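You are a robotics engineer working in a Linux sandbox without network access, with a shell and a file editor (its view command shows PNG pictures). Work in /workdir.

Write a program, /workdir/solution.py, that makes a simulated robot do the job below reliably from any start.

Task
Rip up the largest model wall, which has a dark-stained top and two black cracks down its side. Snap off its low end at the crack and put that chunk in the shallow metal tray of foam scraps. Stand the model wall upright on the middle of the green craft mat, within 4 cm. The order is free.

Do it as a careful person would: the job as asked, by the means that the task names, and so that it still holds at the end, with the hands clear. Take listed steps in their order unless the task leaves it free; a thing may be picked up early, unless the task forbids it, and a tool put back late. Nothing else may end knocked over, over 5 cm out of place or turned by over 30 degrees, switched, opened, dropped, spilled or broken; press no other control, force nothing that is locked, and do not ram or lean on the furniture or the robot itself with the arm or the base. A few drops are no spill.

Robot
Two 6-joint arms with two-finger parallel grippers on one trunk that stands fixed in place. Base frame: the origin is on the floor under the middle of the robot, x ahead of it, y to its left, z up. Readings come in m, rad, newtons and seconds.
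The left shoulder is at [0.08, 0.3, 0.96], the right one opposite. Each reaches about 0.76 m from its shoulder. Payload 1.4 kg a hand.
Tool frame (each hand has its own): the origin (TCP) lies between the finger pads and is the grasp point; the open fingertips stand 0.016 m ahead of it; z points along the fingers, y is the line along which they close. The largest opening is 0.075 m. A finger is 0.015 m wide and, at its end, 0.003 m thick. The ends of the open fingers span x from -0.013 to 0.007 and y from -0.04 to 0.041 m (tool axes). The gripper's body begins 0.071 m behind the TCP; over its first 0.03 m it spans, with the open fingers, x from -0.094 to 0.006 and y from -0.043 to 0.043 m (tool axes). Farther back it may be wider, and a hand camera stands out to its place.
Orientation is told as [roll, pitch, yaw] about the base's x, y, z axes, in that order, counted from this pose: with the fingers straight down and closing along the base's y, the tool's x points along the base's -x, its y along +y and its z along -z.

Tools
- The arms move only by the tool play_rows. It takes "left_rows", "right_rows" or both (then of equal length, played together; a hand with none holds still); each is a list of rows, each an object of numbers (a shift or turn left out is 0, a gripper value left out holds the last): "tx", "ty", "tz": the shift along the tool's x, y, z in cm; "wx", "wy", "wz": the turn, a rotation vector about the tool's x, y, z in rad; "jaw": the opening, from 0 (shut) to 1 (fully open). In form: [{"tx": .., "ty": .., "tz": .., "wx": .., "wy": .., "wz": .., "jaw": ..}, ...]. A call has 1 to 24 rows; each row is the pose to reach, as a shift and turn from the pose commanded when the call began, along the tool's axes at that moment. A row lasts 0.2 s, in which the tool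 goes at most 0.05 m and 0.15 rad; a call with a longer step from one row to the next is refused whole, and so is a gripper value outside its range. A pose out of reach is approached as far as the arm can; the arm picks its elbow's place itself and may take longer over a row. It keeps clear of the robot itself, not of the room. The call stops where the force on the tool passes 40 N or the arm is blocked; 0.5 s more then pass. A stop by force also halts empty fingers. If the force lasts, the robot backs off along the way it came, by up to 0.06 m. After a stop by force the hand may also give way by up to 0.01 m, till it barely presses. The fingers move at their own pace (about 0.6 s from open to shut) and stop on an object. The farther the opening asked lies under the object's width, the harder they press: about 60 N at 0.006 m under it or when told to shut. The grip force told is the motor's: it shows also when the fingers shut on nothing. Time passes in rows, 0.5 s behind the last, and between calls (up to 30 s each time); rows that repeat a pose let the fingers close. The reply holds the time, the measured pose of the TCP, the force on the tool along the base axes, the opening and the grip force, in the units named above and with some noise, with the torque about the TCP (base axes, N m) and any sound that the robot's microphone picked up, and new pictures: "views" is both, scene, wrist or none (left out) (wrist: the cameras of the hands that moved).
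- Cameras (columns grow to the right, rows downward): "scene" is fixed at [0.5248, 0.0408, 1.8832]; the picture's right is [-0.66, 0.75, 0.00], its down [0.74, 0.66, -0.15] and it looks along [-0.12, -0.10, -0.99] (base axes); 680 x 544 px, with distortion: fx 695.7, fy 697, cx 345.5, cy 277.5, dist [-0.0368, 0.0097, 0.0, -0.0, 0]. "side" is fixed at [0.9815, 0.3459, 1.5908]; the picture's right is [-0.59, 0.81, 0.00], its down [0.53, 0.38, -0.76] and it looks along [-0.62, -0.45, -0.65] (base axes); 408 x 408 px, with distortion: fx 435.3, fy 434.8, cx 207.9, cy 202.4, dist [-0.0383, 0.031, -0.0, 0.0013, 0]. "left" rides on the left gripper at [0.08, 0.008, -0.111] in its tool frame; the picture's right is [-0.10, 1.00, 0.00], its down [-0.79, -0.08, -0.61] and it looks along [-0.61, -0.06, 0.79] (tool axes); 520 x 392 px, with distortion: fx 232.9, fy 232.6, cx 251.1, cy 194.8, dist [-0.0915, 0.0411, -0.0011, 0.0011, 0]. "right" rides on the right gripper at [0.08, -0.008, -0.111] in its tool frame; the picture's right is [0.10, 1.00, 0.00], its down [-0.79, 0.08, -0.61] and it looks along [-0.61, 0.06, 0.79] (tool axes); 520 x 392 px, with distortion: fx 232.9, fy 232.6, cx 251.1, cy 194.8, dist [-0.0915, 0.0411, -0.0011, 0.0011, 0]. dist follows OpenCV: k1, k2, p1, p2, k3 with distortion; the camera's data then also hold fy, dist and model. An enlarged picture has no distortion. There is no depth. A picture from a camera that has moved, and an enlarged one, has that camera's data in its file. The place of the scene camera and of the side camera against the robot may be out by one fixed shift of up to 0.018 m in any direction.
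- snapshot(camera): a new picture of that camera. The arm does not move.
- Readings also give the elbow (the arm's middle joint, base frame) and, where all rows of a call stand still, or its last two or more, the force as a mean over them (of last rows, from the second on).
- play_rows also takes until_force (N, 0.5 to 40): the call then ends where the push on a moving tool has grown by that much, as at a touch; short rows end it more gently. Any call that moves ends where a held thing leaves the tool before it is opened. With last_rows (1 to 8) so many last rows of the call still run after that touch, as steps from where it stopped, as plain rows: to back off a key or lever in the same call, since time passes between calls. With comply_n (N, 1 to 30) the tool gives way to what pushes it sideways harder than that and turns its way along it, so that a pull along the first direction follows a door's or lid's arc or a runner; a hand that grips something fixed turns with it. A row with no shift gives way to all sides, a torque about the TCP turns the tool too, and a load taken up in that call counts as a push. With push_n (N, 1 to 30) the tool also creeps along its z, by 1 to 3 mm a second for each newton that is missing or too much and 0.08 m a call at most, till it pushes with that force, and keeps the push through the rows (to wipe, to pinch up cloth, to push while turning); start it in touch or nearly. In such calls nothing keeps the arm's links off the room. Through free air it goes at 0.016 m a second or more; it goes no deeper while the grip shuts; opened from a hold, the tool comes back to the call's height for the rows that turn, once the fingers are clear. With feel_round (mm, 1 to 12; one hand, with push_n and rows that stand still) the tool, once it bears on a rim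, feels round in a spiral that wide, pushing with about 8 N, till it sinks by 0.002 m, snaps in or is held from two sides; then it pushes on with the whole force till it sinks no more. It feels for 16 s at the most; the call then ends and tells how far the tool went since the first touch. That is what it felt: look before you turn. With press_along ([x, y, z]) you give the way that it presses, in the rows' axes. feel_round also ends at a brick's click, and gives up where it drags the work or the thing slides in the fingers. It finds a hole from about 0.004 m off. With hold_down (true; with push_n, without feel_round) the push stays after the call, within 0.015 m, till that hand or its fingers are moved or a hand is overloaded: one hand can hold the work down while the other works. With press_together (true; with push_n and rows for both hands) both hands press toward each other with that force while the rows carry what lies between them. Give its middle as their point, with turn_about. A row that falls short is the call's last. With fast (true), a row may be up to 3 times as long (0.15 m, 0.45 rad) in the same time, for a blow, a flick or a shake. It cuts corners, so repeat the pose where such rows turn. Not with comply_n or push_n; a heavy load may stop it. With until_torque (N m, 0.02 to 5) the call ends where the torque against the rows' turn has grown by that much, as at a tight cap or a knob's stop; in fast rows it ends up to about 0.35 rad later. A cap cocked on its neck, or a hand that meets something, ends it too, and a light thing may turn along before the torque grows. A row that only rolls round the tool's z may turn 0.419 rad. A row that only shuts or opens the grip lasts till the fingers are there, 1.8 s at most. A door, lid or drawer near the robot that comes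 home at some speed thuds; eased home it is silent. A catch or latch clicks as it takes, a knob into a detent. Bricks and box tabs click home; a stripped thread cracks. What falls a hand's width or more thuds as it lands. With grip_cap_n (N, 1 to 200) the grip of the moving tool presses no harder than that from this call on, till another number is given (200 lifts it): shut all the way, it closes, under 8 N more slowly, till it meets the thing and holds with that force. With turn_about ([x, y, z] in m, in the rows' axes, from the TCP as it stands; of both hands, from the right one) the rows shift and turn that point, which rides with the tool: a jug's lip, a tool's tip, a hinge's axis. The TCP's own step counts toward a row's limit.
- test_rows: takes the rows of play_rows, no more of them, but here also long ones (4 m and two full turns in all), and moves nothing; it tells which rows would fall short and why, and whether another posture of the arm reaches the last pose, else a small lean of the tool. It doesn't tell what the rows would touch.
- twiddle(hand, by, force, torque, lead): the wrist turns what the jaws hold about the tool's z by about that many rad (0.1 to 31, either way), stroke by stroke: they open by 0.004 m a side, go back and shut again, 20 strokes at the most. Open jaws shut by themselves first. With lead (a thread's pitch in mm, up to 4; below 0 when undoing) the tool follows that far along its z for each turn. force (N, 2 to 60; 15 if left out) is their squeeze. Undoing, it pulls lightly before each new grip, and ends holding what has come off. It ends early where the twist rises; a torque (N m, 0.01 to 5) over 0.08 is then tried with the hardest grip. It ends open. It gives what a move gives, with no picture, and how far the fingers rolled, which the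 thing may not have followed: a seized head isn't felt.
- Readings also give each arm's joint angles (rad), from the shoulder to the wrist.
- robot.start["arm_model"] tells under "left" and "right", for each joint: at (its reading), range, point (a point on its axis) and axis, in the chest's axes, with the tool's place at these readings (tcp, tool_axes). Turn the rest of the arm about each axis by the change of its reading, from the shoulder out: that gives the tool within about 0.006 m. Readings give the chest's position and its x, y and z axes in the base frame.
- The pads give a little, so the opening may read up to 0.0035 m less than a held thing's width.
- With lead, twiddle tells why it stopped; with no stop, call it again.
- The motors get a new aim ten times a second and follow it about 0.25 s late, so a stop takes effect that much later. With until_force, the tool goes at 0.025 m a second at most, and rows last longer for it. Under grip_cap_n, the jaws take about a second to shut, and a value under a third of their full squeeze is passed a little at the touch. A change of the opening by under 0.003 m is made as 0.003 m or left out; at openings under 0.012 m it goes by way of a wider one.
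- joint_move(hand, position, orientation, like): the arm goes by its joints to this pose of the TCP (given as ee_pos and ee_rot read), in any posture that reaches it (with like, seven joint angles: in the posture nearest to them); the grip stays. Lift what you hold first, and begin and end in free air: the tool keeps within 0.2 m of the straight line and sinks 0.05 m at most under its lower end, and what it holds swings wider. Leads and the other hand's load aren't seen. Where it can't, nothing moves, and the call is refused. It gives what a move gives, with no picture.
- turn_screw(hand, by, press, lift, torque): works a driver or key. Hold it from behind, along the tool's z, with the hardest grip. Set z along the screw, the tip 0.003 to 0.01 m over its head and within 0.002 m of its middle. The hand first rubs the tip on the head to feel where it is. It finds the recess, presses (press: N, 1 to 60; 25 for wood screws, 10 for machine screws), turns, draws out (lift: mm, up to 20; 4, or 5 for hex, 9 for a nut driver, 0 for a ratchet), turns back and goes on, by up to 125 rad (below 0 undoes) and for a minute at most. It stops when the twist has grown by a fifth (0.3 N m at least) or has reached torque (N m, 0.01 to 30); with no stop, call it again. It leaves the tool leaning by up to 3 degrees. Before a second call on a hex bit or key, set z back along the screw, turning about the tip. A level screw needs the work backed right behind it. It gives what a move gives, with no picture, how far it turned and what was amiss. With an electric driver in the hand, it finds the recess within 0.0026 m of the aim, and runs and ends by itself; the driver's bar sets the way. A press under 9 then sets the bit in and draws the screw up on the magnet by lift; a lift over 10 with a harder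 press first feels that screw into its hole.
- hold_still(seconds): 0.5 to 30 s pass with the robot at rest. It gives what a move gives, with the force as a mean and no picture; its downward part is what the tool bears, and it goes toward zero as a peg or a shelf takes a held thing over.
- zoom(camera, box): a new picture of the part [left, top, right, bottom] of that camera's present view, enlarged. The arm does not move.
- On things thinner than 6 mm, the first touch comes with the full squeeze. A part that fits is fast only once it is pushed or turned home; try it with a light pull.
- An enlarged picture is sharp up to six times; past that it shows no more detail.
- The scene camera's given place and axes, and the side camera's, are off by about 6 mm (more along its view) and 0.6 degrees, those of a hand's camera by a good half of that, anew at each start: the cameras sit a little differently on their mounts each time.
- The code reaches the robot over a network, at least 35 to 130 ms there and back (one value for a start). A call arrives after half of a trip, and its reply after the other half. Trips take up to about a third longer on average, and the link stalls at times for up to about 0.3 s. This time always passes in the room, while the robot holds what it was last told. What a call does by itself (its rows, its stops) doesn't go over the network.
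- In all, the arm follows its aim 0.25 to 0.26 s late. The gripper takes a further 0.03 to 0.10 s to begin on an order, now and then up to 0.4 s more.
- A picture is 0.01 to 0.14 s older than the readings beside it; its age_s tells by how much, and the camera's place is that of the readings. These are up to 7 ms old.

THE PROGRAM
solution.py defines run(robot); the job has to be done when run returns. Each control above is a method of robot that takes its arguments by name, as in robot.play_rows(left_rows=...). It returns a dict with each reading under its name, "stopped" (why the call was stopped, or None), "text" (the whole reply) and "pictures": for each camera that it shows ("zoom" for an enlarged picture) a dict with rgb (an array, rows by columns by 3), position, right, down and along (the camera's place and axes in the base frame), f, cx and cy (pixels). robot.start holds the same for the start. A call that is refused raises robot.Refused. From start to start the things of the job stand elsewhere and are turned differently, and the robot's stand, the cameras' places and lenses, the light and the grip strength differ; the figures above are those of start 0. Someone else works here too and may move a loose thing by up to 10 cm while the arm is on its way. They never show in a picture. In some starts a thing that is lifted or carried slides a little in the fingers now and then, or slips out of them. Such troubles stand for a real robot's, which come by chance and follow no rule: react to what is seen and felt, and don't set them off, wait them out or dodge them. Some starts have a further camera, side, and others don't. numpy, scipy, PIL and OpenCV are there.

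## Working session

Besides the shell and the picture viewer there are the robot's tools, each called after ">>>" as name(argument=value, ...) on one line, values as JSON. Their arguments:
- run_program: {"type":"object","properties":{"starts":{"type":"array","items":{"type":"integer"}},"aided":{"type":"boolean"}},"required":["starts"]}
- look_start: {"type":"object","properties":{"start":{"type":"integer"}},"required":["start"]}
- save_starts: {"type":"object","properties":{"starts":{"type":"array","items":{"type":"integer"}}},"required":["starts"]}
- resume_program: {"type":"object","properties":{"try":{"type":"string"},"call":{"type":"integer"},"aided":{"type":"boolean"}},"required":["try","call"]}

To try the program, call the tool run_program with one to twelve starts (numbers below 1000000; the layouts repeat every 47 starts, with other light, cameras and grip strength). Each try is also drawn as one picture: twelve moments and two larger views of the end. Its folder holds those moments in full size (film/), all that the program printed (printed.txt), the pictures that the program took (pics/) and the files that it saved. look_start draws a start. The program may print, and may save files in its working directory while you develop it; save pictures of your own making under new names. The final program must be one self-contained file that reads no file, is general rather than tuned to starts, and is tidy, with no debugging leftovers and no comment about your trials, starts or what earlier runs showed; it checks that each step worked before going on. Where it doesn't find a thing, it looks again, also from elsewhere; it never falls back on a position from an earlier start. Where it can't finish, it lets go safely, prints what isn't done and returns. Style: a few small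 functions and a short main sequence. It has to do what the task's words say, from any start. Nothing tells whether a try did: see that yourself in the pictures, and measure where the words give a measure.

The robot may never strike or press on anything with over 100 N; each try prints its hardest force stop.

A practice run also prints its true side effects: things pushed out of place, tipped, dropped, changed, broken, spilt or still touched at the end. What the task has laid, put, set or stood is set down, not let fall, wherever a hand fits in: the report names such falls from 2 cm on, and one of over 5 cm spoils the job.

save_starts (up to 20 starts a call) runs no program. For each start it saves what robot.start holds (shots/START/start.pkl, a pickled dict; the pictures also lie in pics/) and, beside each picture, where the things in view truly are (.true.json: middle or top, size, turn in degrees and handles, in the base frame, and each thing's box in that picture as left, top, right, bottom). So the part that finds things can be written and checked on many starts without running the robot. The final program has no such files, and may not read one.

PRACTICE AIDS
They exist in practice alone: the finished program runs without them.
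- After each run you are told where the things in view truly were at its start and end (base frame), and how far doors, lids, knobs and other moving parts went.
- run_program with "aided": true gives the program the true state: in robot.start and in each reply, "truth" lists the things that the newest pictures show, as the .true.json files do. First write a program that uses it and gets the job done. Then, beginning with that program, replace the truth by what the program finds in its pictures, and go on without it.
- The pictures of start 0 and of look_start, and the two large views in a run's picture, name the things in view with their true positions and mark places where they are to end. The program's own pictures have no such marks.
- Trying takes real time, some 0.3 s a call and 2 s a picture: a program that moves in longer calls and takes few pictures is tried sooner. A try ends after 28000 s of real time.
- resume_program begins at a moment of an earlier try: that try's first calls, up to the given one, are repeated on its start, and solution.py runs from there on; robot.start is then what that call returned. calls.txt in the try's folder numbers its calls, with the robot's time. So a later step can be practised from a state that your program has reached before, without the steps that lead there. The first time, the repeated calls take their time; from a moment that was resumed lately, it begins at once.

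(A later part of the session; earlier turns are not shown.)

View /workdir/dev/tmp.png

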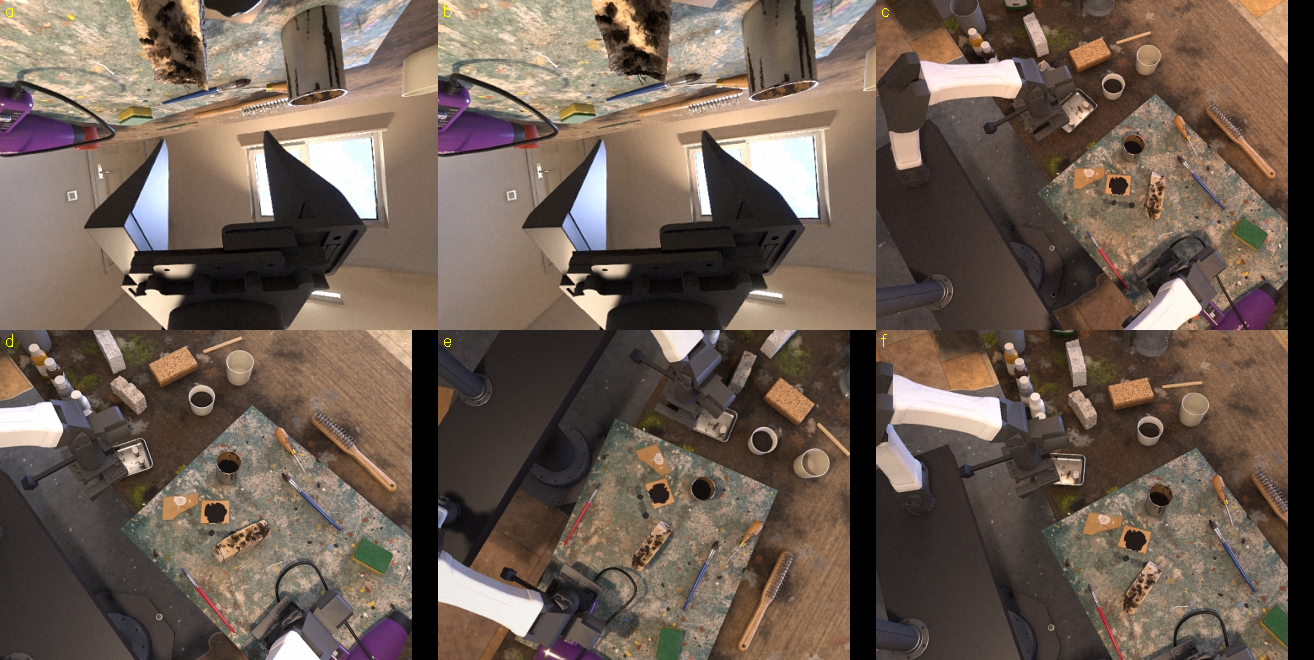

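```bash
cd /workdir && cat dev/head.py && wc dev/model.txt && cat dev/body.py
```

```text
"""Snap the low end off the model wall, put it in the scrap tray, stand the wall on the mat's middle."""
import functools
import itertools

import cv2
import numpy as np
from scipy.ndimage import gaussian_filter, map_coordinates
from scipy.optimize import least_squares
from scipy.spatial.transform import Rotation

MAT_Z, MAT_SIZE = 0.863, (0.60, 0.45)
TRAY_FLOOR, TRAY_RIM, TRAY_SIZE = 0.864, 0.881, (0.12, 0.085)

# The wall's frame: origin under its middle, x towards the high end, z up. PROFILE (mm) runs from
# the foot of the low end over the top; STAINS and RELIEF (mm + 4) chart that strip.
PROFILE = np.array([(-71, 0), (-68, 16), (-62, 30), (-41, 44), (-22, 52), (16, 58), (46, 53), (58, 46)])
  28  100 1708 dev/model.txt
# Outline of a fingertip (tool frame, mm, y counted from the pad): from, to, way into the finger.
FINGERTIP = [((6, 0, 15.5), (-2, 0, 16), (0, 1, 0)), ((-3, -0.2, 15), (-25, 0.6, -6), (0, 1, 0)),
             ((7, 3.5, 14), (7, 6, 0), (0, -1, 0)), ((7.4, 0.8, 16.4), (7.4, 1.8, 16.4), (-0.7, 0, -0.7))]
FINGERS_DOWN = np.diag([-1.0, 1.0, -1.0])
UP = np.array([0.0, 0.0, 1.0])
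deg = np.radians


class Mishap(Exception):
    """A step did not go as it should."""


def check(condition, trouble):
    if not condition:
        raise Mishap(trouble)


# ---------------------------------------------------------------- geometry

def rot(vector):
    return cv2.Rodrigues(np.array(vector, float))[0]


def rotvec(R):
    return Rotation.from_matrix(R).as_rotvec()


def frame(R, p):
    T = np.eye(4)
    T[:3, :3], T[:3, 3] = R, p
    return T


def moved(T, shift):
    return frame(T[:3, :3], T[:3, 3] + shift)


def turned(T, vector, about):
    return frame(rot(vector), about - rot(vector) @ about) @ T


def carry(T, points):
    return np.asarray(points) @ T[:3, :3].T + T[:3, 3]


def unit(v):
    return v / np.linalg.norm(v, axis=-1, keepdims=True)


def gap(A, B):
    return np.linalg.norm(A[:3, 3] - B[:3, 3])


def yaw_of(T):
    return np.arctan2(T[1, 0], T[0, 0]) % (2 * np.pi)


def apart(a, b):
    return abs((a - b + np.pi) % (2 * np.pi) - np.pi)


def standing(place, yaw):
    return frame(rot(yaw * UP), [place[0], place[1], MAT_Z])


def tool_pose(point, camera_side, tilt, lean=0.0):
    """Hand with its camera towards the heading camera_side, tilted back over that camera."""
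    return frame(rot((camera_side - np.pi) * UP) @ rot([lean, 0, 0]) @ rot([0, -tilt, 0]) @ FINGERS_DOWN, point)


def waypoints(A, B, step, turn):
    """Poses from A to B; the hand swings round with its camera on the robot's side."""
    shift, swing = B[:3, 3] - A[:3, 3], (yaw_of(B) - yaw_of(A)) * UP
    tip = rotvec(rot(-swing) @ B[:3, :3] @ A[:3, :3].T)
    n = int(max(np.linalg.norm(shift) / step, (np.linalg.norm(swing) + np.linalg.norm(tip)) / turn)) + 1
    return [frame(rot(swing * t) @ rot(tip * t) @ A[:3, :3], A[:3, 3] + shift * t) for t in np.arange(1, n + 1) / n]


# ---------------------------------------------------------------- vision

def best(scored):
    return max(scored, key=lambda item: item[0])


def blur(image, sigma):
    return cv2.GaussianBlur(image, (0, 0), sigma, borderType=cv2.BORDER_REFLECT)


def pixel(pic, points):
    d = (points - pic["position"]) @ np.c_[pic["right"], pic["down"], pic["along"]]
    p = d[..., :2] / np.maximum(d[..., 2:], 1e-3)
    k1, k2 = pic.get("dist", (0, 0))[:2]
    r2 = np.minimum((p ** 2).sum(-1, keepdims=True), 2)
    return p * (1 + k1 * r2 + k2 * r2 ** 2) * [pic["f"], pic.get("fy", pic["f"])] + [pic["cx"], pic["cy"]]


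def sample(image, pic, points):
    """Image values at a grid of points in space; NaN outside the picture."""
    return cv2.remap(image, pixel(pic, points).astype(np.float32), None, cv2.INTER_LINEAR,
                     borderValue=(np.nan,) * 4)


def shades(pic, near, grain):
    """Log brightness, smoothed to a grain given in metres at the point near."""
    grey = cv2.cvtColor(pic["rgb"], cv2.COLOR_RGB2GRAY).astype(np.float32)
    return blur(np.log(grey + 12), max(0.3, pic["f"] * grain / np.linalg.norm(near - pic["position"])))


def chart(text, scale):
    return np.array([[scale.index(c) for c in line[1:-1]] for line in text.strip().splitlines()], float)


def wall_skin():
    """Points, normals and brightness of the wall's top and low end."""
    shade, relief = -chart(STAINS, " .:-=+*%#@"), chart(RELIEF, "0123456789") - 4
    rows, cols = shade.shape
    run = np.r_[0, np.cumsum(np.linalg.norm(np.diff(PROFILE, axis=0), axis=1))]
    x, z = (np.interp(np.linspace(1, run[-1], cols), run, c) for c in PROFILE.T)
    dx, dz = (gaussian_filter(np.gradient(c), 2) for c in (x, z))
    normal = np.stack([-dz, 0 * x, dx], -1) / np.hypot(dx, dz)[:, None]
    at = np.meshgrid(*(np.linspace(0, a - 1, b) for a, b in zip(relief.shape, shade.shape)), indexing="ij")
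    points = np.stack(np.broadcast_arrays(x, np.linspace(-17, 17, rows)[:, None], z), -1)
    return (points + map_coordinates(relief, at, order=1)[..., None] * normal) / 1000, normal, shade


def facing(pic, T, skin):
    """How squarely the camera sees each point of the skin."""
    points, normal, _ = skin
    return np.clip((unit(pic["position"] - carry(T, points)) * (normal @ T[:3, :3].T)).sum(-1) - 0.15, 0, 0.6)


def search(pic, poses, reach, skin, cell=0.0025, half=40):
    """Slide the skin over the picture in each of the poses; gives the shifted poses, best first."""
    points, _, shade = skin
    middle, eye, side = points.mean((0, 1)), pic["position"], 2 * half + 1
    centre = carry(poses[0], middle)
    ray = unit(centre - eye)
    across = unit(np.cross(pic["down"], ray))
    axes = np.array([across, np.cross(ray, across)])
    n = int(reach / cell) + half
    plane = centre + np.stack(np.meshgrid(*[np.arange(-n, n + 1) * cell] * 2), -1) @ axes
    image = sample(shades(pic, centre, 0.4 * cell), pic, plane)
    seen, image = np.isfinite(image).astype(np.float32), np.nan_to_num(image)
    image = (image - blur(image, 3.5) / (blur(seen, 3.5) + 1e-6)) * seen
    found = []
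    for T in poses:
        T = moved(T, centre - carry(T, middle))
        rays, weight = carry(T, points) - eye, facing(pic, T, skin)
        flat = rays / (rays @ ray)[..., None] @ axes.T * np.linalg.norm(centre - eye) / cell
        cells = (np.clip(np.round(flat).astype(int) + half, 0, side - 1) @ [1, side]).ravel()
        mask, pattern = (np.bincount(cells, v.ravel(), side ** 2).reshape(side, side).astype(np.float32)
                         for v in (weight, weight * shade))
        pattern, mask = pattern / (mask + 1e-6), np.minimum(mask, 0.5)
        pattern -= blur(pattern * mask, 3.5) / (blur(mask, 3.5) + 1e-6)
        energy = (cv2.filter2D(image ** 2, -1, mask) + 0.002 * mask.sum()) * (pattern ** 2 * mask).sum()
        score = (cv2.filter2D(image, -1, pattern * mask) / np.sqrt(energy + 1e-9))[half:-half, half:-half]
        i, j = np.unravel_index(score.argmax(), score.shape)
        way = plane[i + half, j + half] - eye
        found.append((score[i, j], moved(T, eye + way * (centre[2] - eye[2]) / way[2] - centre)))
    return [T for _, T in sorted(found, key=lambda f: -f[0])]


def fit(pic, T, spread, skin):
    """Refine a pose that may be off by spread (three shifts, three turns); gives likeness and pose."""
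    points, _, shade = skin
    centre = carry(T, points.mean((0, 1)))
    image, spread, p = shades(pic, centre, 0.0007), np.array(spread), np.zeros(6)

    def pose(p):
        return moved(turned(T, p[3:] * spread[3:], centre), p[:3] * spread[:3])

    def detail(values):
        sharp, broad = (blur(values * weight, s) / (blur(weight, s) + 1e-6) for s in (fine, 4.5))
        d = ((sharp - broad) * np.sqrt(weight)).ravel()
        return d / (np.linalg.norm(d) + 1e-9)

    def misfit(p):
        u, v = pixel(pic, carry(pose(p), points)).transpose(2, 0, 1)
        values = map_coordinates(image, [v, u], order=1, mode="nearest", output=float)
        return np.r_[detail(values) - model, 0.03 * p]

    for fine in (1.8, 0.6):
        weight = facing(pic, pose(p), skin) * np.isfinite(sample(image, pic, carry(pose(p), points)))
        model = detail(shade)
        p = least_squares(misfit, p, max_nfev=15, ftol=1e-4).x
    return (1 - 0.5 * (misfit(p)[:-6] ** 2).sum()) * min(1, weight.sum() / 100), pose(p)


def plan_view(pic, centre, half, cell):
    """The picture as seen from straight above, on the centre's level: grid points and log colours."""
    steps = np.arange(-half, half, cell)
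    grid = np.stack(np.broadcast_arrays(centre[0] + steps[None, :], centre[1] + steps[:, None], centre[2]), -1)
    grain = 0.4 * pic["f"] * cell / np.linalg.norm(pic["position"] - grid.mean((0, 1)))
    return grid, sample(blur(np.log(pic["rgb"].astype(np.float32) + 10), grain), pic, grid)


def rectangle(size, corner, cell, yaw):
    """Signed distance, in cells, from a rounded rectangle; negative inside."""
    n = int(np.hypot(*size) / 2 / cell) + 6
    xy = np.stack(np.meshgrid(*[np.arange(-n, n + 1) * cell] * 2), -1)
    q = np.abs(xy @ rot(yaw * UP)[:2, :2]) - (np.array(size) / 2 - corner)
    return (np.linalg.norm(np.maximum(q, 0), axis=-1) + np.minimum(q.max(-1), 0) - corner) / cell


def correlate(image, kernel):
    return cv2.filter2D(np.nan_to_num(image), -1, kernel, borderType=cv2.BORDER_CONSTANT)


def best_place(grid, score_at, yaws):
    """The score and pose where score_at(yaw) peaks."""
    scores = ((score_at(yaw), yaw) for yaw in yaws)
    return best((score.max(), frame(rot(yaw * UP), grid.reshape(-1, 3)[score.argmax()])) for score, yaw in scores)


def see_mat(pic, cell=0.005):
    """The mat is the rectangle of its size that covers the most green and the least else."""
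    grid, view = plan_view(pic, (0.6, -0.15, MAT_Z), 0.6, cell)
    green = view @ np.float32([-0.62, 1, -0.38])
    low, high = np.nanpercentile(green, [25, 85])
    vote = np.clip((green - (low + high) / 2) / (0.25 * (high - low)), -1, 1) * cell ** 2 / np.prod(MAT_SIZE)
    return best_place(grid, lambda yaw: correlate(vote, np.clip(0.5 - rectangle(MAT_SIZE, 0, cell, yaw), 0, 1)),
                      deg(np.arange(0, 180, 1.5)))


def see_tray(pic, near, reach, yaws, cell=0.002):
    """The tray is a rounded rectangle with a bright rim, bluer within than without."""
    grid, view = plan_view(pic, near, reach + 0.08, cell)
    ridge = np.tanh((view[..., 2] - blur(view[..., 2], 2)) / 0.12)
    slopes = np.array(np.gradient(blur(view @ np.float32([-0.8, 0, 1]), 1.5))) / 0.027
    slopes /= np.maximum(1, np.hypot(*slopes))

    def score_at(yaw):
        distance = rectangle(TRAY_SIZE, 0.011, cell, yaw)
        rim, edge = (np.maximum(0, 1 - np.abs(distance + inset)) for inset in (0.75, 0))
        outline = sum(correlate(s, n * edge) for s, n in zip(slopes, np.gradient(-distance)))
        return (correlate(ridge, rim) / rim.sum() + outline / edge.sum()) / 2

    return best_place(grid, score_at, yaws)


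def camera_shift(pics, hand, opening):
    """How far the fingertips appear from where they are read, in the tool frame."""
    t, points, inward = np.linspace(0, 1, 16)[:, None], [], []
    for side in (-1, 1):
        for a, b, n in np.array(FINGERTIP) / 1000 * [1, side, 1]:
            points.append(a + t * (b - a) + [0, side * opening / 2, 0])
            inward.append(0 * t + n)
    points, inward, shift = np.vstack(points), np.vstack(inward), np.zeros(3)
    image = np.mean([shades(pic, pic["position"] + 0.15 * pic["along"], 0.0003) for pic in pics], 0)
    for step, n, span in ((0.001, 14, 1.0), (0.00025, 6, 0.5)):
        tries = shift + np.stack(np.meshgrid(*[np.arange(-n, n + 1) * step] * 3), -1).reshape(-1, 1, 3)
        outer, inner = (sample(image, pics[-1], carry(hand, points + tries + k * inward)) for k in (-span, span))
        contrast = np.tanh(3 * np.nan_to_num(outer - inner)).mean(-1)
        shift = tries[contrast.argmax(), 0]
    return contrast.max(), shift


# ---------------------------------------------------------------- arms

class Arm:
    """One arm: its kinematics, the pose last commanded and the latest readings."""

    def __init__(self, robot, side):
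        self.robot, self.side, self.reply = robot, side, robot.start
        model, joints = robot.start["arm_model"][side], [0, 1, 3, 4, 5, 6]
        chest = frame(np.array(robot.start["chest axes"]).T, robot.start["chest position"])
        self.rest = np.array(model["at"])[joints]
        self.low, self.high = np.array(model["range"])[joints].T
        self.points = carry(chest, np.array(model["point"])[joints])
        self.axes = unit(np.array(model["axis"])[joints] @ chest[:3, :3].T)
        self.tool = chest @ frame(Rotation.from_matrix(np.array(model["tool_axes"]).T).as_matrix(), model["tcp"])
        self.aim = self.pose
        self.finger_views, self.eye_shift = [robot.start["pictures"][side]], np.zeros(3)
        self.offset = np.zeros(3)  # from where the fixed camera sees a thing to where this arm finds it

    @property
    def pose(self):
        turn = Rotation.from_euler("xyz", self.reply[self.side + "_ee_rot"]).as_matrix()
        return frame(turn @ FINGERS_DOWN, self.reply[self.side + "_ee_pos"])

    @property
    def opening(self):
        return self.reply[self.side + "_gripper_width"]

    def slack(self, goal):
        """The least room (rad) that any joint has left at the goal; negative if out of reach."""
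        q = self.rest
        for _ in range(30):
            T, points, axes = np.eye(4), [], []
            for axis, point, angle in zip(self.axes, self.points, q - self.rest):
                points.append(carry(T, point))
                axes.append(T[:3, :3] @ axis)
                T = T @ turned(np.eye(4), axis * angle, point)
            T = T @ self.tool
            miss = np.r_[goal[:3, 3] - T[:3, 3], 0.2 * cv2.Rodrigues(goal[:3, :3] @ T[:3, :3].T)[0].ravel()]
            if np.linalg.norm(miss) < 0.001:
                return np.min(np.minimum(q - self.low, self.high - q) - [0, 0, 0.3, 0, 0, 0])
            J = np.c_[np.cross(axes, T[:3, 3] - points), 0.2 * np.array(axes)].T
            step = J.T @ np.linalg.solve(J @ J.T + 1e-4 * np.eye(6), miss)
            q = np.clip(q + step * min(1, 0.5 / np.abs(step).max()), self.low, self.high)
        return -1.0

    def reaches(self, goal):
        return self.slack(goal) > 0.15 and self.slack(moved(goal, CLEAR * UP)) > 0.05

    def above(self, goal, height):
        """A pose over the goal, leaned towards the shoulder as far as the arm needs to reach it."""
        over = moved(goal, height * UP)
        axis = unit(np.cross(UP, self.points[0] - over[:3, 3]))
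        leaned = [turned(over, angle * axis, over[:3, 3]) for angle in deg([0, 10, 20])]
        return next((T for T in leaned if self.slack(T) > 0.15), leaned[-1])

    def play(self, path, jaw=None, **options):
        for i in range(0, len(path), 24):
            shifts = [np.linalg.inv(self.aim) @ T for T in path[i:i + 24]]
            rows = [dict(zip(("tx", "ty", "tz", "wx", "wy", "wz"), np.r_[100 * D[:3, 3], rotvec(D[:3, :3])].tolist()),
                         **({} if jaw is None else {"jaw": jaw})) for D in shifts]
            self.reply = self.robot.play_rows(**{self.side + "_rows": rows}, **options)
            self.aim = self.aim @ shifts[-1]
            if self.reply["stopped"] or gap(self.aim, self.pose) > 0.025:
                print('   !!', self.side, self.reply["stopped"], (self.pose[:3, 3] - self.aim[:3, 3]).round(3), self.reply[self.side + '_force'])  # DEBUG
                self.aim = self.pose
            check(not self.reply["stopped"], f"the {self.side} arm was stopped: {self.reply['stopped']}")

    def go(self, *goals, step=0.03, turn=0.12, **options):
        path = [self.aim]
        for goal in goals:
            path += waypoints(path[-1], goal, step, turn)
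        self.play(path[1:], **options)

    def settle(self, goal, within):
        """Go to the goal and make up for the joints' friction until the hand is read there."""
        self.go(goal, step=0.012)
        for _ in range(6):
            aim = frame(goal[:3, :3] @ self.pose[:3, :3].T @ self.aim[:3, :3],
                        self.aim[:3, 3] + goal[:3, 3] - self.pose[:3, 3])
            if gap(self.pose, goal) < within or gap(aim, goal) > 0.018:
                return
            self.go(aim, step=0.012)

    def grip(self, jaw):
        self.play([self.aim], jaw=jaw)

    def touch_down(self):
        """Sink until what the hand holds rests on something."""
        for _ in range(4):
            before = self.pose
            self.play([self.aim] * 6, push_n=2, press_along=(-UP @ self.aim[:3, :3]).tolist())
            print('   sink', ((self.pose[:3, 3] - before[:3, 3]) * 1e3).round(1), self.reply[self.side + '_force'], self.reply['text'].splitlines()[0][:150])  # DEBUG
            self.aim = moved(self.aim, (self.pose[2, 3] - self.aim[2, 3]) * UP)
            if before[2, 3] - self.pose[2, 3] < 0.004:
                return

    def park(self):
        goal = tool_pose([0.30, 0.36 if self.side == "left" else -0.36, 1.03], np.pi, deg(25))
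        if gap(self.aim, goal) > 0.01:
            rise = max(0, 0.99 - self.aim[2, 3])
            self.go(moved(self.aim, min(rise, CLEAR) * UP), self.above(self.aim, rise), step=0.02)
            self.go(goal, step=0.04, jaw=1)

    def look(self):
        """A picture from the hand's camera, placed so that it agrees with the fingertips."""
        pic = self.robot.snapshot(camera=self.side)["pictures"][self.side]
        if len(self.finger_views) < 4 and self.opening > 0.073:
            self.finger_views.append(pic)
            if len(self.finger_views) > 2:
                clarity, shift = camera_shift(self.finger_views, self.pose, self.opening)
                print(f'   cal {self.side} {clarity:.2f}', shift * 1e3)  # DEBUG
                self.eye_shift = shift if clarity > 0.6 else self.eye_shift
        return dict(pic, position=pic["position"] - self.pose[:3, :3] @ self.eye_shift)
```

```bash
cd /workdir && cat dev/job2.py; ls dev runs shots | head -150
```

```text
# ---------------------------------------------------------------- the job

HOVER, CLEAR, LIFT = 0.08, 0.045, 0.035
SPOT, SPOT_YAW = np.array([-0.145, 0.10, 0]), deg(272)
MIDDLE = np.array([-0.005, 0.012, 0])
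FLAT = (0.01, 0.01, 0.0005, 0.01, 0.01, 0.15)
FREE = (0.015, 0.015, 0.015, 0.05, 0.05, 0.1)
# Tin, cord, dryer, bottles, small wall and cup: x and y from the mat's middle, radius, height.
CLUTTER = np.array([(0.016, 0.219, 0.03, 0.077), (-0.03, -0.09, 0.06, 0.03), (-0.072, -0.165, 0.025, 0.05),
                    (-0.03, -0.27, 0.08, 0.075), (-0.16, 0.535, 0.05, 0.1), (-0.04, 0.53, 0.05, 0.06),
                    (0.09, 0.41, 0.04, 0.08)])
# The hand's camera and the lowest corners of its body: place in the tool frame, radius.
HAND_PARTS = np.array([(0.08, 0, -0.111, 0.022), (0.006, 0.043, -0.071, 0.005), (0.006, -0.043, -0.071, 0.005)])
CARRY = (0.005, 0, 0.043)
TIPPED = turned(np.eye(4), [deg(8), 0, 0], np.array([0, -0.018, 0]))
HOLD = moved(TIPPED @ tool_pose([0.025, 0, 0.038], 0, deg(45)), [0, 0.002, 0])
PINCH = tool_pose([-0.0745, 0, 0.021], np.pi, deg(45))


def show(tag, T):  # DEBUG
    print(tag, (T[:3, 3] * 1e3).round(1), np.degrees(Rotation.from_matrix(T[:3, :3]).as_euler('xyz')).round(1))  # DEBUG


class Job:
    """The arms and what is known about the bench."""

    def __init__(self, robot):
        self.robot, self.skin = robot, wall_skin()
        self.arms = self.right, self.left = Arm(robot, "right"), Arm(robot, "left")
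        self.mat = self.tray = None


def views(job):
    """Pictures of the bench from one place after another, with the arms out of the way."""
    for arm in job.arms:
        arm.park()
    for camera in ("scene", "side"):
        if camera in job.robot.start["pictures"]:
            yield job.robot.snapshot(camera=camera)["pictures"][camera]
    for arm, y in zip(job.arms, (-0.15, 0.15)):
        arm.go(tool_pose([0.40, y, 1.08], np.pi, 0), step=0.04)
        pic = arm.look()
        arm.park()
        yield pic


def find(job, name, see, enough):
    for pic in views(job):
        score, pose = see(pic)
        show(f'{name} {score:.2f}', pose)  # DEBUG
        if score > enough:
            return pose
    raise Mishap(f"the {name} is not in sight")


def find_wall(job):
    def see(pic):
        poses = search(pic, [standing(job.mat + [-0.05, 0.08, 0], a) for a in deg(np.arange(0, 360, 6))], 0.3, job.skin)
        return max((fit(pic, T, FLAT, job.skin) for T in poses[:5]), key=lambda f: f[0])

    return find(job, "wall", see, 0.7)


def find_tray(job):
    return find(job, "tray", lambda pic: see_tray(pic, job.mat + [-0.05, 0.39, 0], 0.22), 0.78)


def eye_wall(job, arm, wall, reach):
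    """The wall's pose as this arm's camera sees it."""
    pic = arm.look()
    if reach:
        wall = search(pic, [wall @ frame(rot(a * UP), 0) for a in (0, -0.1, 0.1)], reach, job.skin)[0]
    score, wall = fit(pic, wall, FREE, job.skin)
    show(f'  {arm.side} eye {score:.2f}', wall)  # DEBUG
    check(score > 0.6, "the wall is not where it was")
    return wall


def holds(arm):
    return 0.03 < arm.opening < 0.041


def take_wall(job, arm, wall, grasp):
    """Grip the wall that the fixed camera saw; gives its pose for this arm."""
    for _ in range(2):
        arm.go(arm.above(moved(wall @ grasp, arm.offset), HOVER), step=0.04)
        seen = eye_wall(job, arm, moved(wall, arm.offset), 0.05)
        offset = seen[:3, 3] - wall[:3, 3]
        if np.linalg.norm(offset - arm.offset) < 0.02:
            break
        check(gap(find_wall(job), wall) < 0.005, "the wall has been moved")
        arm.offset = offset
    arm.offset = offset
    goal = frame(rot(yaw_of(seen) * UP) @ grasp[:3, :3], carry(seen, grasp[:3, 3]))
    arm.go(arm.above(goal, 0.06), moved(goal, CLEAR * UP), step=0.02)
    arm.settle(goal, 0.004)
    arm.grip(0)
    print('  grip', arm.opening, ((arm.pose[:3, 3] - goal[:3, 3]) * 1e3).round(1), 'offset', (offset * 1e3).round(1))  # DEBUG
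    check(holds(arm), "the fingers missed the wall")


def can(job, arm, hand):
    """Whether the arm reaches this pose with its hand clear of the tall things round the mat."""
    parts = carry(hand, HAND_PARTS[:, :3]) - job.mat
    beside = np.linalg.norm(parts[:, None, :2] - CLUTTER[:, :2], axis=-1) - CLUTTER[:, 2]
    room = np.maximum(beside, parts[:, 2:] - CLUTTER[:, 3]) - HAND_PARTS[:, 3:]
    return room.min() > 0.01 and arm.reaches(moved(hand, arm.offset))


def plan_move(job, wall, goal):
    """The arm, its grasp on the wall and the hand's last pose that leave the wall most nearly at the goal."""
    options = []
    for arm, side, tilt in itertools.product(job.arms, (0, np.pi), deg([15, 30, 45, 55])):
        # The wall squares itself to fingers that close on it a little askew or leaning.
        askew = sorted(itertools.product(deg([0, 12, -12]), deg([0, 10, -10, 20, -20, 30, -30])), key=np.linalg.norm)
        takes = ((np.hypot(*off), tool_pose(CARRY, side + off[0], tilt, off[1])) for off in askew)
        puts = ((abs(miss), standing(goal[:3, 3], yaw_of(goal) + miss) @ tool_pose(CARRY, side, tilt))
                for miss in sorted(deg(np.arange(-180, 180, 10)), key=abs))
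        take = next((option for option in takes if can(job, arm, wall @ option[1])), None)
        put = take and next((option for option in puts if can(job, arm, option[1])), None)
        if put:
            cost = 2 * (put[0] > 0) + put[0] + 4 * take[0] + 0.1 * abs(tilt - deg(35)) + (arm is job.left)
            options.append((cost, arm, take[1], put[1], np.degrees([side, tilt, take[0], put[0]]).round()))
    check(options, "the wall is out of reach")
    best = min(options, key=lambda option: option[0])
    print('plan', best[1].side, best[4])  # DEBUG
    return best[1:4]


def stand_wall(job, goal, leeway):
    """Pick and place the wall until it is seen standing at the goal; gives its pose."""
    for _ in range(5):
        wall = find_wall(job)
        if gap(wall, goal) < 0.018 and apart(yaw_of(wall), yaw_of(goal)) < leeway:
            return wall
        arm, grasp, put = plan_move(job, wall, goal)
        take_wall(job, arm, wall, grasp)
        put, lifted = moved(put, arm.offset), moved(arm.pose, LIFT * UP)
        halfway = moved(lifted, (put[:3, 3] - arm.pose[:3, 3]) / 2)
        arm.go(lifted, halfway, moved(put, LIFT * UP), moved(put, 0.008 * UP), step=0.015, turn=0.1)
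        check(holds(arm), "the wall slipped out of the fingers")
        arm.touch_down()
        arm.grip(0.9)
    raise Mishap("the wall does not come to stand in its place")


def pinch_low_end(job, arm, wall):
    """Come down on the low end in short steps, looking before each, and shut the fingers on it."""
    back, seen = -wall[:3, 0], moved(wall, arm.offset)
    arm.go(*(arm.above(moved(seen @ PINCH, 0.3 * height * back), height) for height in (0.11, HOVER)), step=0.04)
    for height in (0.055, 0.03, 0.015, 0, 0):
        seen = eye_wall(job, arm, seen, 0.05 if height > 0.05 else 0)
        show('      rel', np.linalg.inv(seen) @ arm.pose @ frame(PINCH[:3, :3].T, 0))  # DEBUG
        if height == 0.03:
            arm.grip(0.75)
        arm.settle(moved(seen @ PINCH, height * (UP + 0.3 * back)), 0.0015 if height < 0.02 else 0.004)
    arm.offset = seen[:3, 3] - wall[:3, 3]
    arm.grip(0)
    check(holds(arm), "the fingers missed the low end")
    return seen


def snap_off_end(job):
    """snap the low end off the wall"""
    job.mat = find(job, "mat", see_mat, 0.25)[:3, 3]
    for arm in job.arms:
        arm.look()
    wall = stand_wall(job, standing(job.mat + SPOT, SPOT_YAW), deg(12))
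    job.tray = find_tray(job)
    take_wall(job, job.right, wall, HOLD)
    left = job.left
    wall = pinch_low_end(job, left, wall @ TIPPED)
    start, hinge = left.aim, carry(wall, [-0.059, -0.018, 0.02])
    for angle in deg([5, 10, 15, 20, 25, 30]):
        left.go(turned(start, angle * UP, hinge), turn=0.05)
        r = left.reply; print('  bend', round(np.degrees(angle)), left.opening, r['right_gripper_width'], r['left_moment'][2], r['right_moment'][2], r['left_force'])  # DEBUG
    left.go(moved(left.aim, -0.03 * wall[:3, 0] + 0.008 * UP), step=0.01)
    print('  pulled', left.opening, left.reply['left_force'])  # DEBUG
    check(holds(left), "the low end slipped out of the fingers")
    job.skin = tuple(part[..., 18:, :] if part.shape[-1] == 3 else part[:, 18:] for part in job.skin)
    job.right.grip(0.9)
    job.right.park()


def put_chunk_in_tray(job):
    """put the chunk in the tray"""
    arm, tray = job.left, job.tray
    check(holds(arm), "the chunk is lost")
    ways = sorted(itertools.product(deg(np.arange(170, 271, 10)), deg([25, 35, 45])),
                  key=lambda way: abs(np.sin(way[0] - yaw_of(tray))) + way[1])
    goals = (tool_pose(np.r_[tray[:2, 3], TRAY_FLOOR + 0.024], *way) for way in ways)
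    goal = moved(next(goal for goal in goals if can(job, arm, goal)), arm.offset)
    show('tray goal', goal)  # DEBUG
    lifted = moved(arm.pose, (goal[2, 3] + LIFT - arm.pose[2, 3]) * UP)
    arm.go(lifted, moved(goal, LIFT * UP), step=0.015, turn=0.1)
    check(holds(arm), "the chunk slipped out of the fingers")
    arm.look()
    print('  offset', arm.offset.round(4))  # DEBUG
    arm.settle(moved(goal, 0.012 * UP), 0.003)
    arm.touch_down()
    arm.look()
    arm.grip(0.6)
    arm.park()
    job.tray = find_tray(job)


def stand_on_middle(job):
    """stand the wall on the middle of the mat"""
    stand_wall(job, standing(job.mat + MIDDLE, np.pi), np.pi)


def let_go(job):
    for arm in job.arms:
        if 0.005 < arm.opening < 0.055:
            arm.touch_down()
        arm.grip(max(arm.opening / 0.075, 0.8) if arm.opening < 0.07 else 1)
    for arm in job.arms:
        arm.park()


def run(robot):
    job = Job(robot)
    for step in (snap_off_end, put_chunk_in_tray, stand_on_middle):
        for _ in range(3):
            try:
                step(job)
                break
            except (Mishap, robot.Refused) as trouble:
                print(f"Trouble: {trouble}")
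                let_go(job)
        else:
            print(f"Not done: {step.__doc__}")
dev:
a.png
arm.py
b.png
body.py
body_v1.py
build.sh
c.png
d.png
e.png
exp1.py
exp2.py
exp3.py
f.png
finger.py
head.py
job1.py
job2.py
kin.py
mkmodel.py
model.txt
reach.py
reach2.py
reg.pkl
sfm.pkl
sfm.py
sheet.py
sheet0.png
sheet1.png
sheet2.png
sheet3.png
sheet4.png
sheet5.png
sheet6.png
sheet7.png
show.py
sides.py
skin.pkl
skin.py
summ.py
t_mat.py
t_off.py
t_patch.py
t_plan.py
t_planmove.py
t_rect.py
t_rim.py
t_tips.py
t_tips2.py
t_wall.py
tmp.png
tour.py
truth.py
views.py
vision.py

runs:
004_start1
004_start4
005_start21
006_start1
006_start11
006_start17
006_start26
006_start3
006_start40
007_start17
008_start1
009_start0
009_start1
009_start11
009_start22
010_start0
010_start1

shots:
0
1
10
11
12
13
14
15
16
17
18
19
2
20
21
22
23
24
25
26
27
28
29
3
30
31
32
33
34
35
36
37
38
39
4
40
41
42
43
44
45
46
47
48
49
5
50
51
52
53
54
55
56
57
58
59
6
7
8
9
```

```bash
cd /workdir; cat dev/exp3.py; cat dev/model.txt; cat dev/t_planmove.py; cat dev/show.py dev/truth.py dev/views.py; cat dev/build.sh
```

```text
def rel(robot):
    r = robot.snapshot(camera='scene')
    t = {t['name']: t for t in r['truth']}
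    a, b = t.get('model wall'), t.get('cracked wall end')
    return (b['yaw'] - a['yaw']) if a and b else None


def run(robot):
    job = Job(robot)
    job.mat = find(job, "mat", see_mat, 0.25)[:3, 3]
    for arm in job.arms:
        arm.look()
    wall = stand_wall(job, standing(job.mat + SPOT, SPOT_YAW), deg(12))
    take_wall(job, job.right, wall, HOLD)
    left = job.left
    global PINCH
    P0 = PINCH
    PINCH = moved(P0, [-0.0075, 0, 0])
    try:
        seen = pinch_low_end(job, left, wall @ TIPPED)
    except Mishap as e:
        print(e); seen = moved(wall @ TIPPED, left.offset)
    left.grip(0.75)
    for d in (-0.0075, -0.005, -0.0025, 0, 0.0025):
        PINCH = moved(P0, [d, 0, 0])
        for k in range(2):
            s, seen = fit(left.look(), seen, FREE, job.skin)
            left.settle(seen @ PINCH, 0.001)
        s, seen = fit(left.look(), seen, FREE, job.skin)
        z = robot.zoom(camera='left', box=[190, 120, 320, 250])['pictures']['zoom']
        s2, seen2 = fit(dict(z, position=z['position'] - left.pose[:3, :3] @ left.eye_shift), seen, FREE, job.skin)
        print('DEPTH', d, ((np.linalg.inv(seen) @ left.pose)[:3, 3] * 1e3).round(1), round(s, 2), ((np.linalg.inv(seen2) @ left.pose)[:3, 3] * 1e3).round(1), round(s2, 2))
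        left.grip(0)
        start = left.aim; out = [left.opening]
        if holds(left):
            try:
                for a in (-7, 0, 7, 0):
                    left.go(turned(start, deg(a) * UP, carry(seen, [-0.059, 0, 0.02])), turn=0.05)
                    if a: out += [(a, left.reply['left_moment'][2], left.opening, rel(robot))]
            except Mishap as e:
                out += [str(e)]
        print('   ', out)
        left.grip(0.75)
    left.play([left.aim] * 3, push_n=2, press_along=(-UP @ left.aim[:3, :3]).tolist()); print([l for l in left.reply['text'].splitlines() if not l.startswith(('left_', 'right_', 'chest', 'time'))])
    left.aim = left.pose
    left.go(moved(left.aim, 0.1 * UP)); left.go(moved(left.aim, [0.3, 0.05, 0.1])); print([l for l in left.reply['text'].splitlines() if not l.startswith(('left_', 'right_', 'chest', 'time'))])
STAINS = """
|+----+-:::..:.   :.                 =@- :--=-:..: ..:.:.-:.-   . :*%*-:::.::::::|
|+=----::::..:.   :-                 :#%.:-===-:::. .:--=+*=-.:::..**%*==-:....::|
|%=----:::. ...   ::           .   .=**@+--=+*+-...:..:-+*%+-====-:+*%%**+:.  ..:|
|%=----:::..... ..-.     ....  .   .+%*----=+%%+..:-:::=###+-===--:-+%**%#+=:: .:|
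|+=---::::........:      .:.. .. .  -*- .-=+%%%=.:+*+==+@#%*==*+=--=%%**%*%%#%: .|
|=-----:::..:....::     .::.   .:-....  .--+%%%+:-%%%==+#%*+=++=+**%##%%%*%%##%+:|
|-------::..::::.:=     ...    :**::... ..:-++=::=###+=+*====%%%*%####%%#%*=%%*%=|
|-----::..:.-++: .=           .+%**+:::.  ....  .:%##%%%*-:*%%%%##**%%#@#*+=%%*%*|
|----:::..:-%#-: .-           +%*%*+-::+=....    .-%%##%+::+**++++==%%%##%*+*+==-|
|----:::.::-*@*:..:         .-#%-*==+-+**-=-:.    :+*%##%=-=::.....-*%###*%*+==-.|
|---::::::-=++=-:.+    ..:...%@+--==++%%%*==:.....:-=%%%%%==::.:::-:=**%#**%++=*=|
|==-:::-==%#+=--.:*.  .-==-..*+::-=+==+%@#**-:=*+=...:*%#%*+-:-=*=::=***%+:=+-:+*|
|+=--:===+*++=-=-++::.:===:.....:--==+*#@###--*%%+...:--+++=:::*%*:+-*%%+-. :=.:=|
|-=-:-==-+==-==*##+==--=:.....::-=-:=%#@##%%=+%%%=. ..::---:-:.+**..-+++=: .::  :|
|==--========+**@@%++---....  .:---:-*###*=+-=+++=.  .----:.:: .:. .==++-  ...  :|
|*+---=-===-=%**@@+=+*-.....  .:-::-:*%+++--::::.    .----:..:.    .====:       :|
|%+---=-:---=##*%#-.::.......  ......+%=-::. ..       ...     .    .-::..      ..|
|*=--:==-:::=*+*+*: .  ......   .    :+-:...                       .:...       ..|
"""
RELIEF = """
|445666784014453678966653355|
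|545555652012232231444324344|
|555554544202222231253322333|
|565443432223232332045441464|
|564333324567535565466554987|
|553323336899869998889856977|
"""
import sys,time,numpy as np,io,contextlib
sys.path.insert(0,'dev'); sys.path.insert(0,'.')
from truth import *
from solution import *
class R: pass
def chain(job,W,G,lee):
    out=[]
    for k in range(5):
        if gap(W,G)<0.018 and apart(yaw_of(W),yaw_of(G))<lee: return out
        f=io.StringIO()
        try:
            with contextlib.redirect_stdout(f): arm,g,put=plan_move(job,W,G)
        except Mishap: return out+['FAIL']
        out.append(f.getvalue()[5:].strip().replace('  ',' ').replace('  ',' ').replace('right','R').replace('left','L'))
        if k==0:
            tin=job.mat[:2]+[.016,.219]
            d=min(np.linalg.norm(carry(W@g,[x,y,z])[:2]-tin) for x,y,z in[(0,.04,0),(0,-.04,0),(-.03,.045,-.03),(-.03,-.045,-.03)])-.03
            if d<0.03: out.append('tin %.3f'%d)
        P=put@np.linalg.inv(g); W=standing(P[:3,3],yaw_of(P))
        W=standing(G[:3,3],yaw_of(put)+ (np.pi if g[0,0]<0 else 0))
    return out+['LOOP']
if __name__=='__main__':
  for s in range(47):
    r=R(); r.start=start(s); T=truth(s); job=Job(r)
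    m=job.mat=np.array(T['middle of the craft mat']['top']); w=T['model wall']; tr=T['scrap tray']
    W=standing(w['centre'],deg(w['yaw'])); t=time.time()
    G=standing(m+SPOT,SPOT_YAW)
    point=np.r_[tr['centre'][:2],TRAY_FLOOR+.025]
    ok=' '.join(''.join(str(int(job.left.reaches(tool_pose(point,a,tl)))) for a in deg([185,220,255])) for tl in deg([25,35,45]))
    print(s,W[:2,3].round(2),round(w['yaw']%360),chain(job,W,G,deg(12)),chain(job,G,standing(m+MIDDLE,np.pi),4),'hold %.2f pinch %.2f'%(job.right.slack(G@HOLD),job.left.slack(G@frame(rot([deg(8),0,0]),0)@PINCH)),ok,'%.1fs'%(time.time()-t))
import sys; sys.path.insert(0,'/workdir/dev')
from sheet import sheet
import cv2,glob
cols=int(sys.argv[1]); H=int(sys.argv[2])
fs=sys.argv[3:]
ims=[]
for f in fs:
    i=cv2.imread(f)[:,:,::-1]
    i=cv2.resize(i,None,fx=H/i.shape[0],fy=H/i.shape[0],interpolation=cv2.INTER_AREA if H<i.shape[0] else cv2.INTER_CUBIC)
    cv2.putText(i,f.split('/')[-1][:-4],(4,16),0,0.55,(255,255,0),1)
    ims.append(i)
sheet(ims,cols,'/workdir/dev/tmp.png')
import json,pickle
def truth(s):
    T={}
    for c in ['left','right','side','scene']:
        for t in json.load(open(f'/workdir/shots/{s}/pics/000_{c}.true.json'))['things']: T[t['name']]=t
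    return T
def start(s): return pickle.load(open(f'/workdir/shots/{s}/start.pkl','rb'))
import glob,json,re,os,cv2,numpy as np,sys
sys.path.insert(0,'/workdir/dev')
from kin import *
from truth import truth
def load(f):
    p={k:(np.array(v) if isinstance(v,list) else v) for k,v in json.load(open(f[:-4]+'.json')).items()}
    p['rgb']=cv2.imread(f)[:,:,::-1].copy(); p['file']=f; return p
def wall_frame(p,yaw): return frame(rot([0,0,np.radians(yaw)]),[p[0],p[1],0.863])
def views():
    V=[]
    for d in sorted(glob.glob('/workdir/runs/00[456]_start*')):
        s=int(d.split('start')[1]); w=truth(s)['model wall']; cur=(w['centre'],w['yaw'],w['tilt'])
        L=[(eval(m[1]),float(m[2]),int(m[3])) for m in re.finditer(r'wall (\[.*?\]) (\S+) (\S+)',open(d+'/printed.txt').read())]
        for f in sorted(glob.glob(d+'/pics/*.png')):
            if f.endswith('scene.png') and '/000_' not in f: cur=L.pop(0)
            if f.endswith('zoom.png') and cur[2]==0:
                V.append((load(f),wall_frame(cur[0],cur[1])))
    return V
def cam(p): return frame(Rot.from_matrix(np.c_[p['right'],p['down'],p['along']]).as_matrix(),p['position'])
cd /workdir; cat dev/head.py dev/model.txt dev/body.py dev/job2.py > solution.py; python3 -c "import solution"
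```

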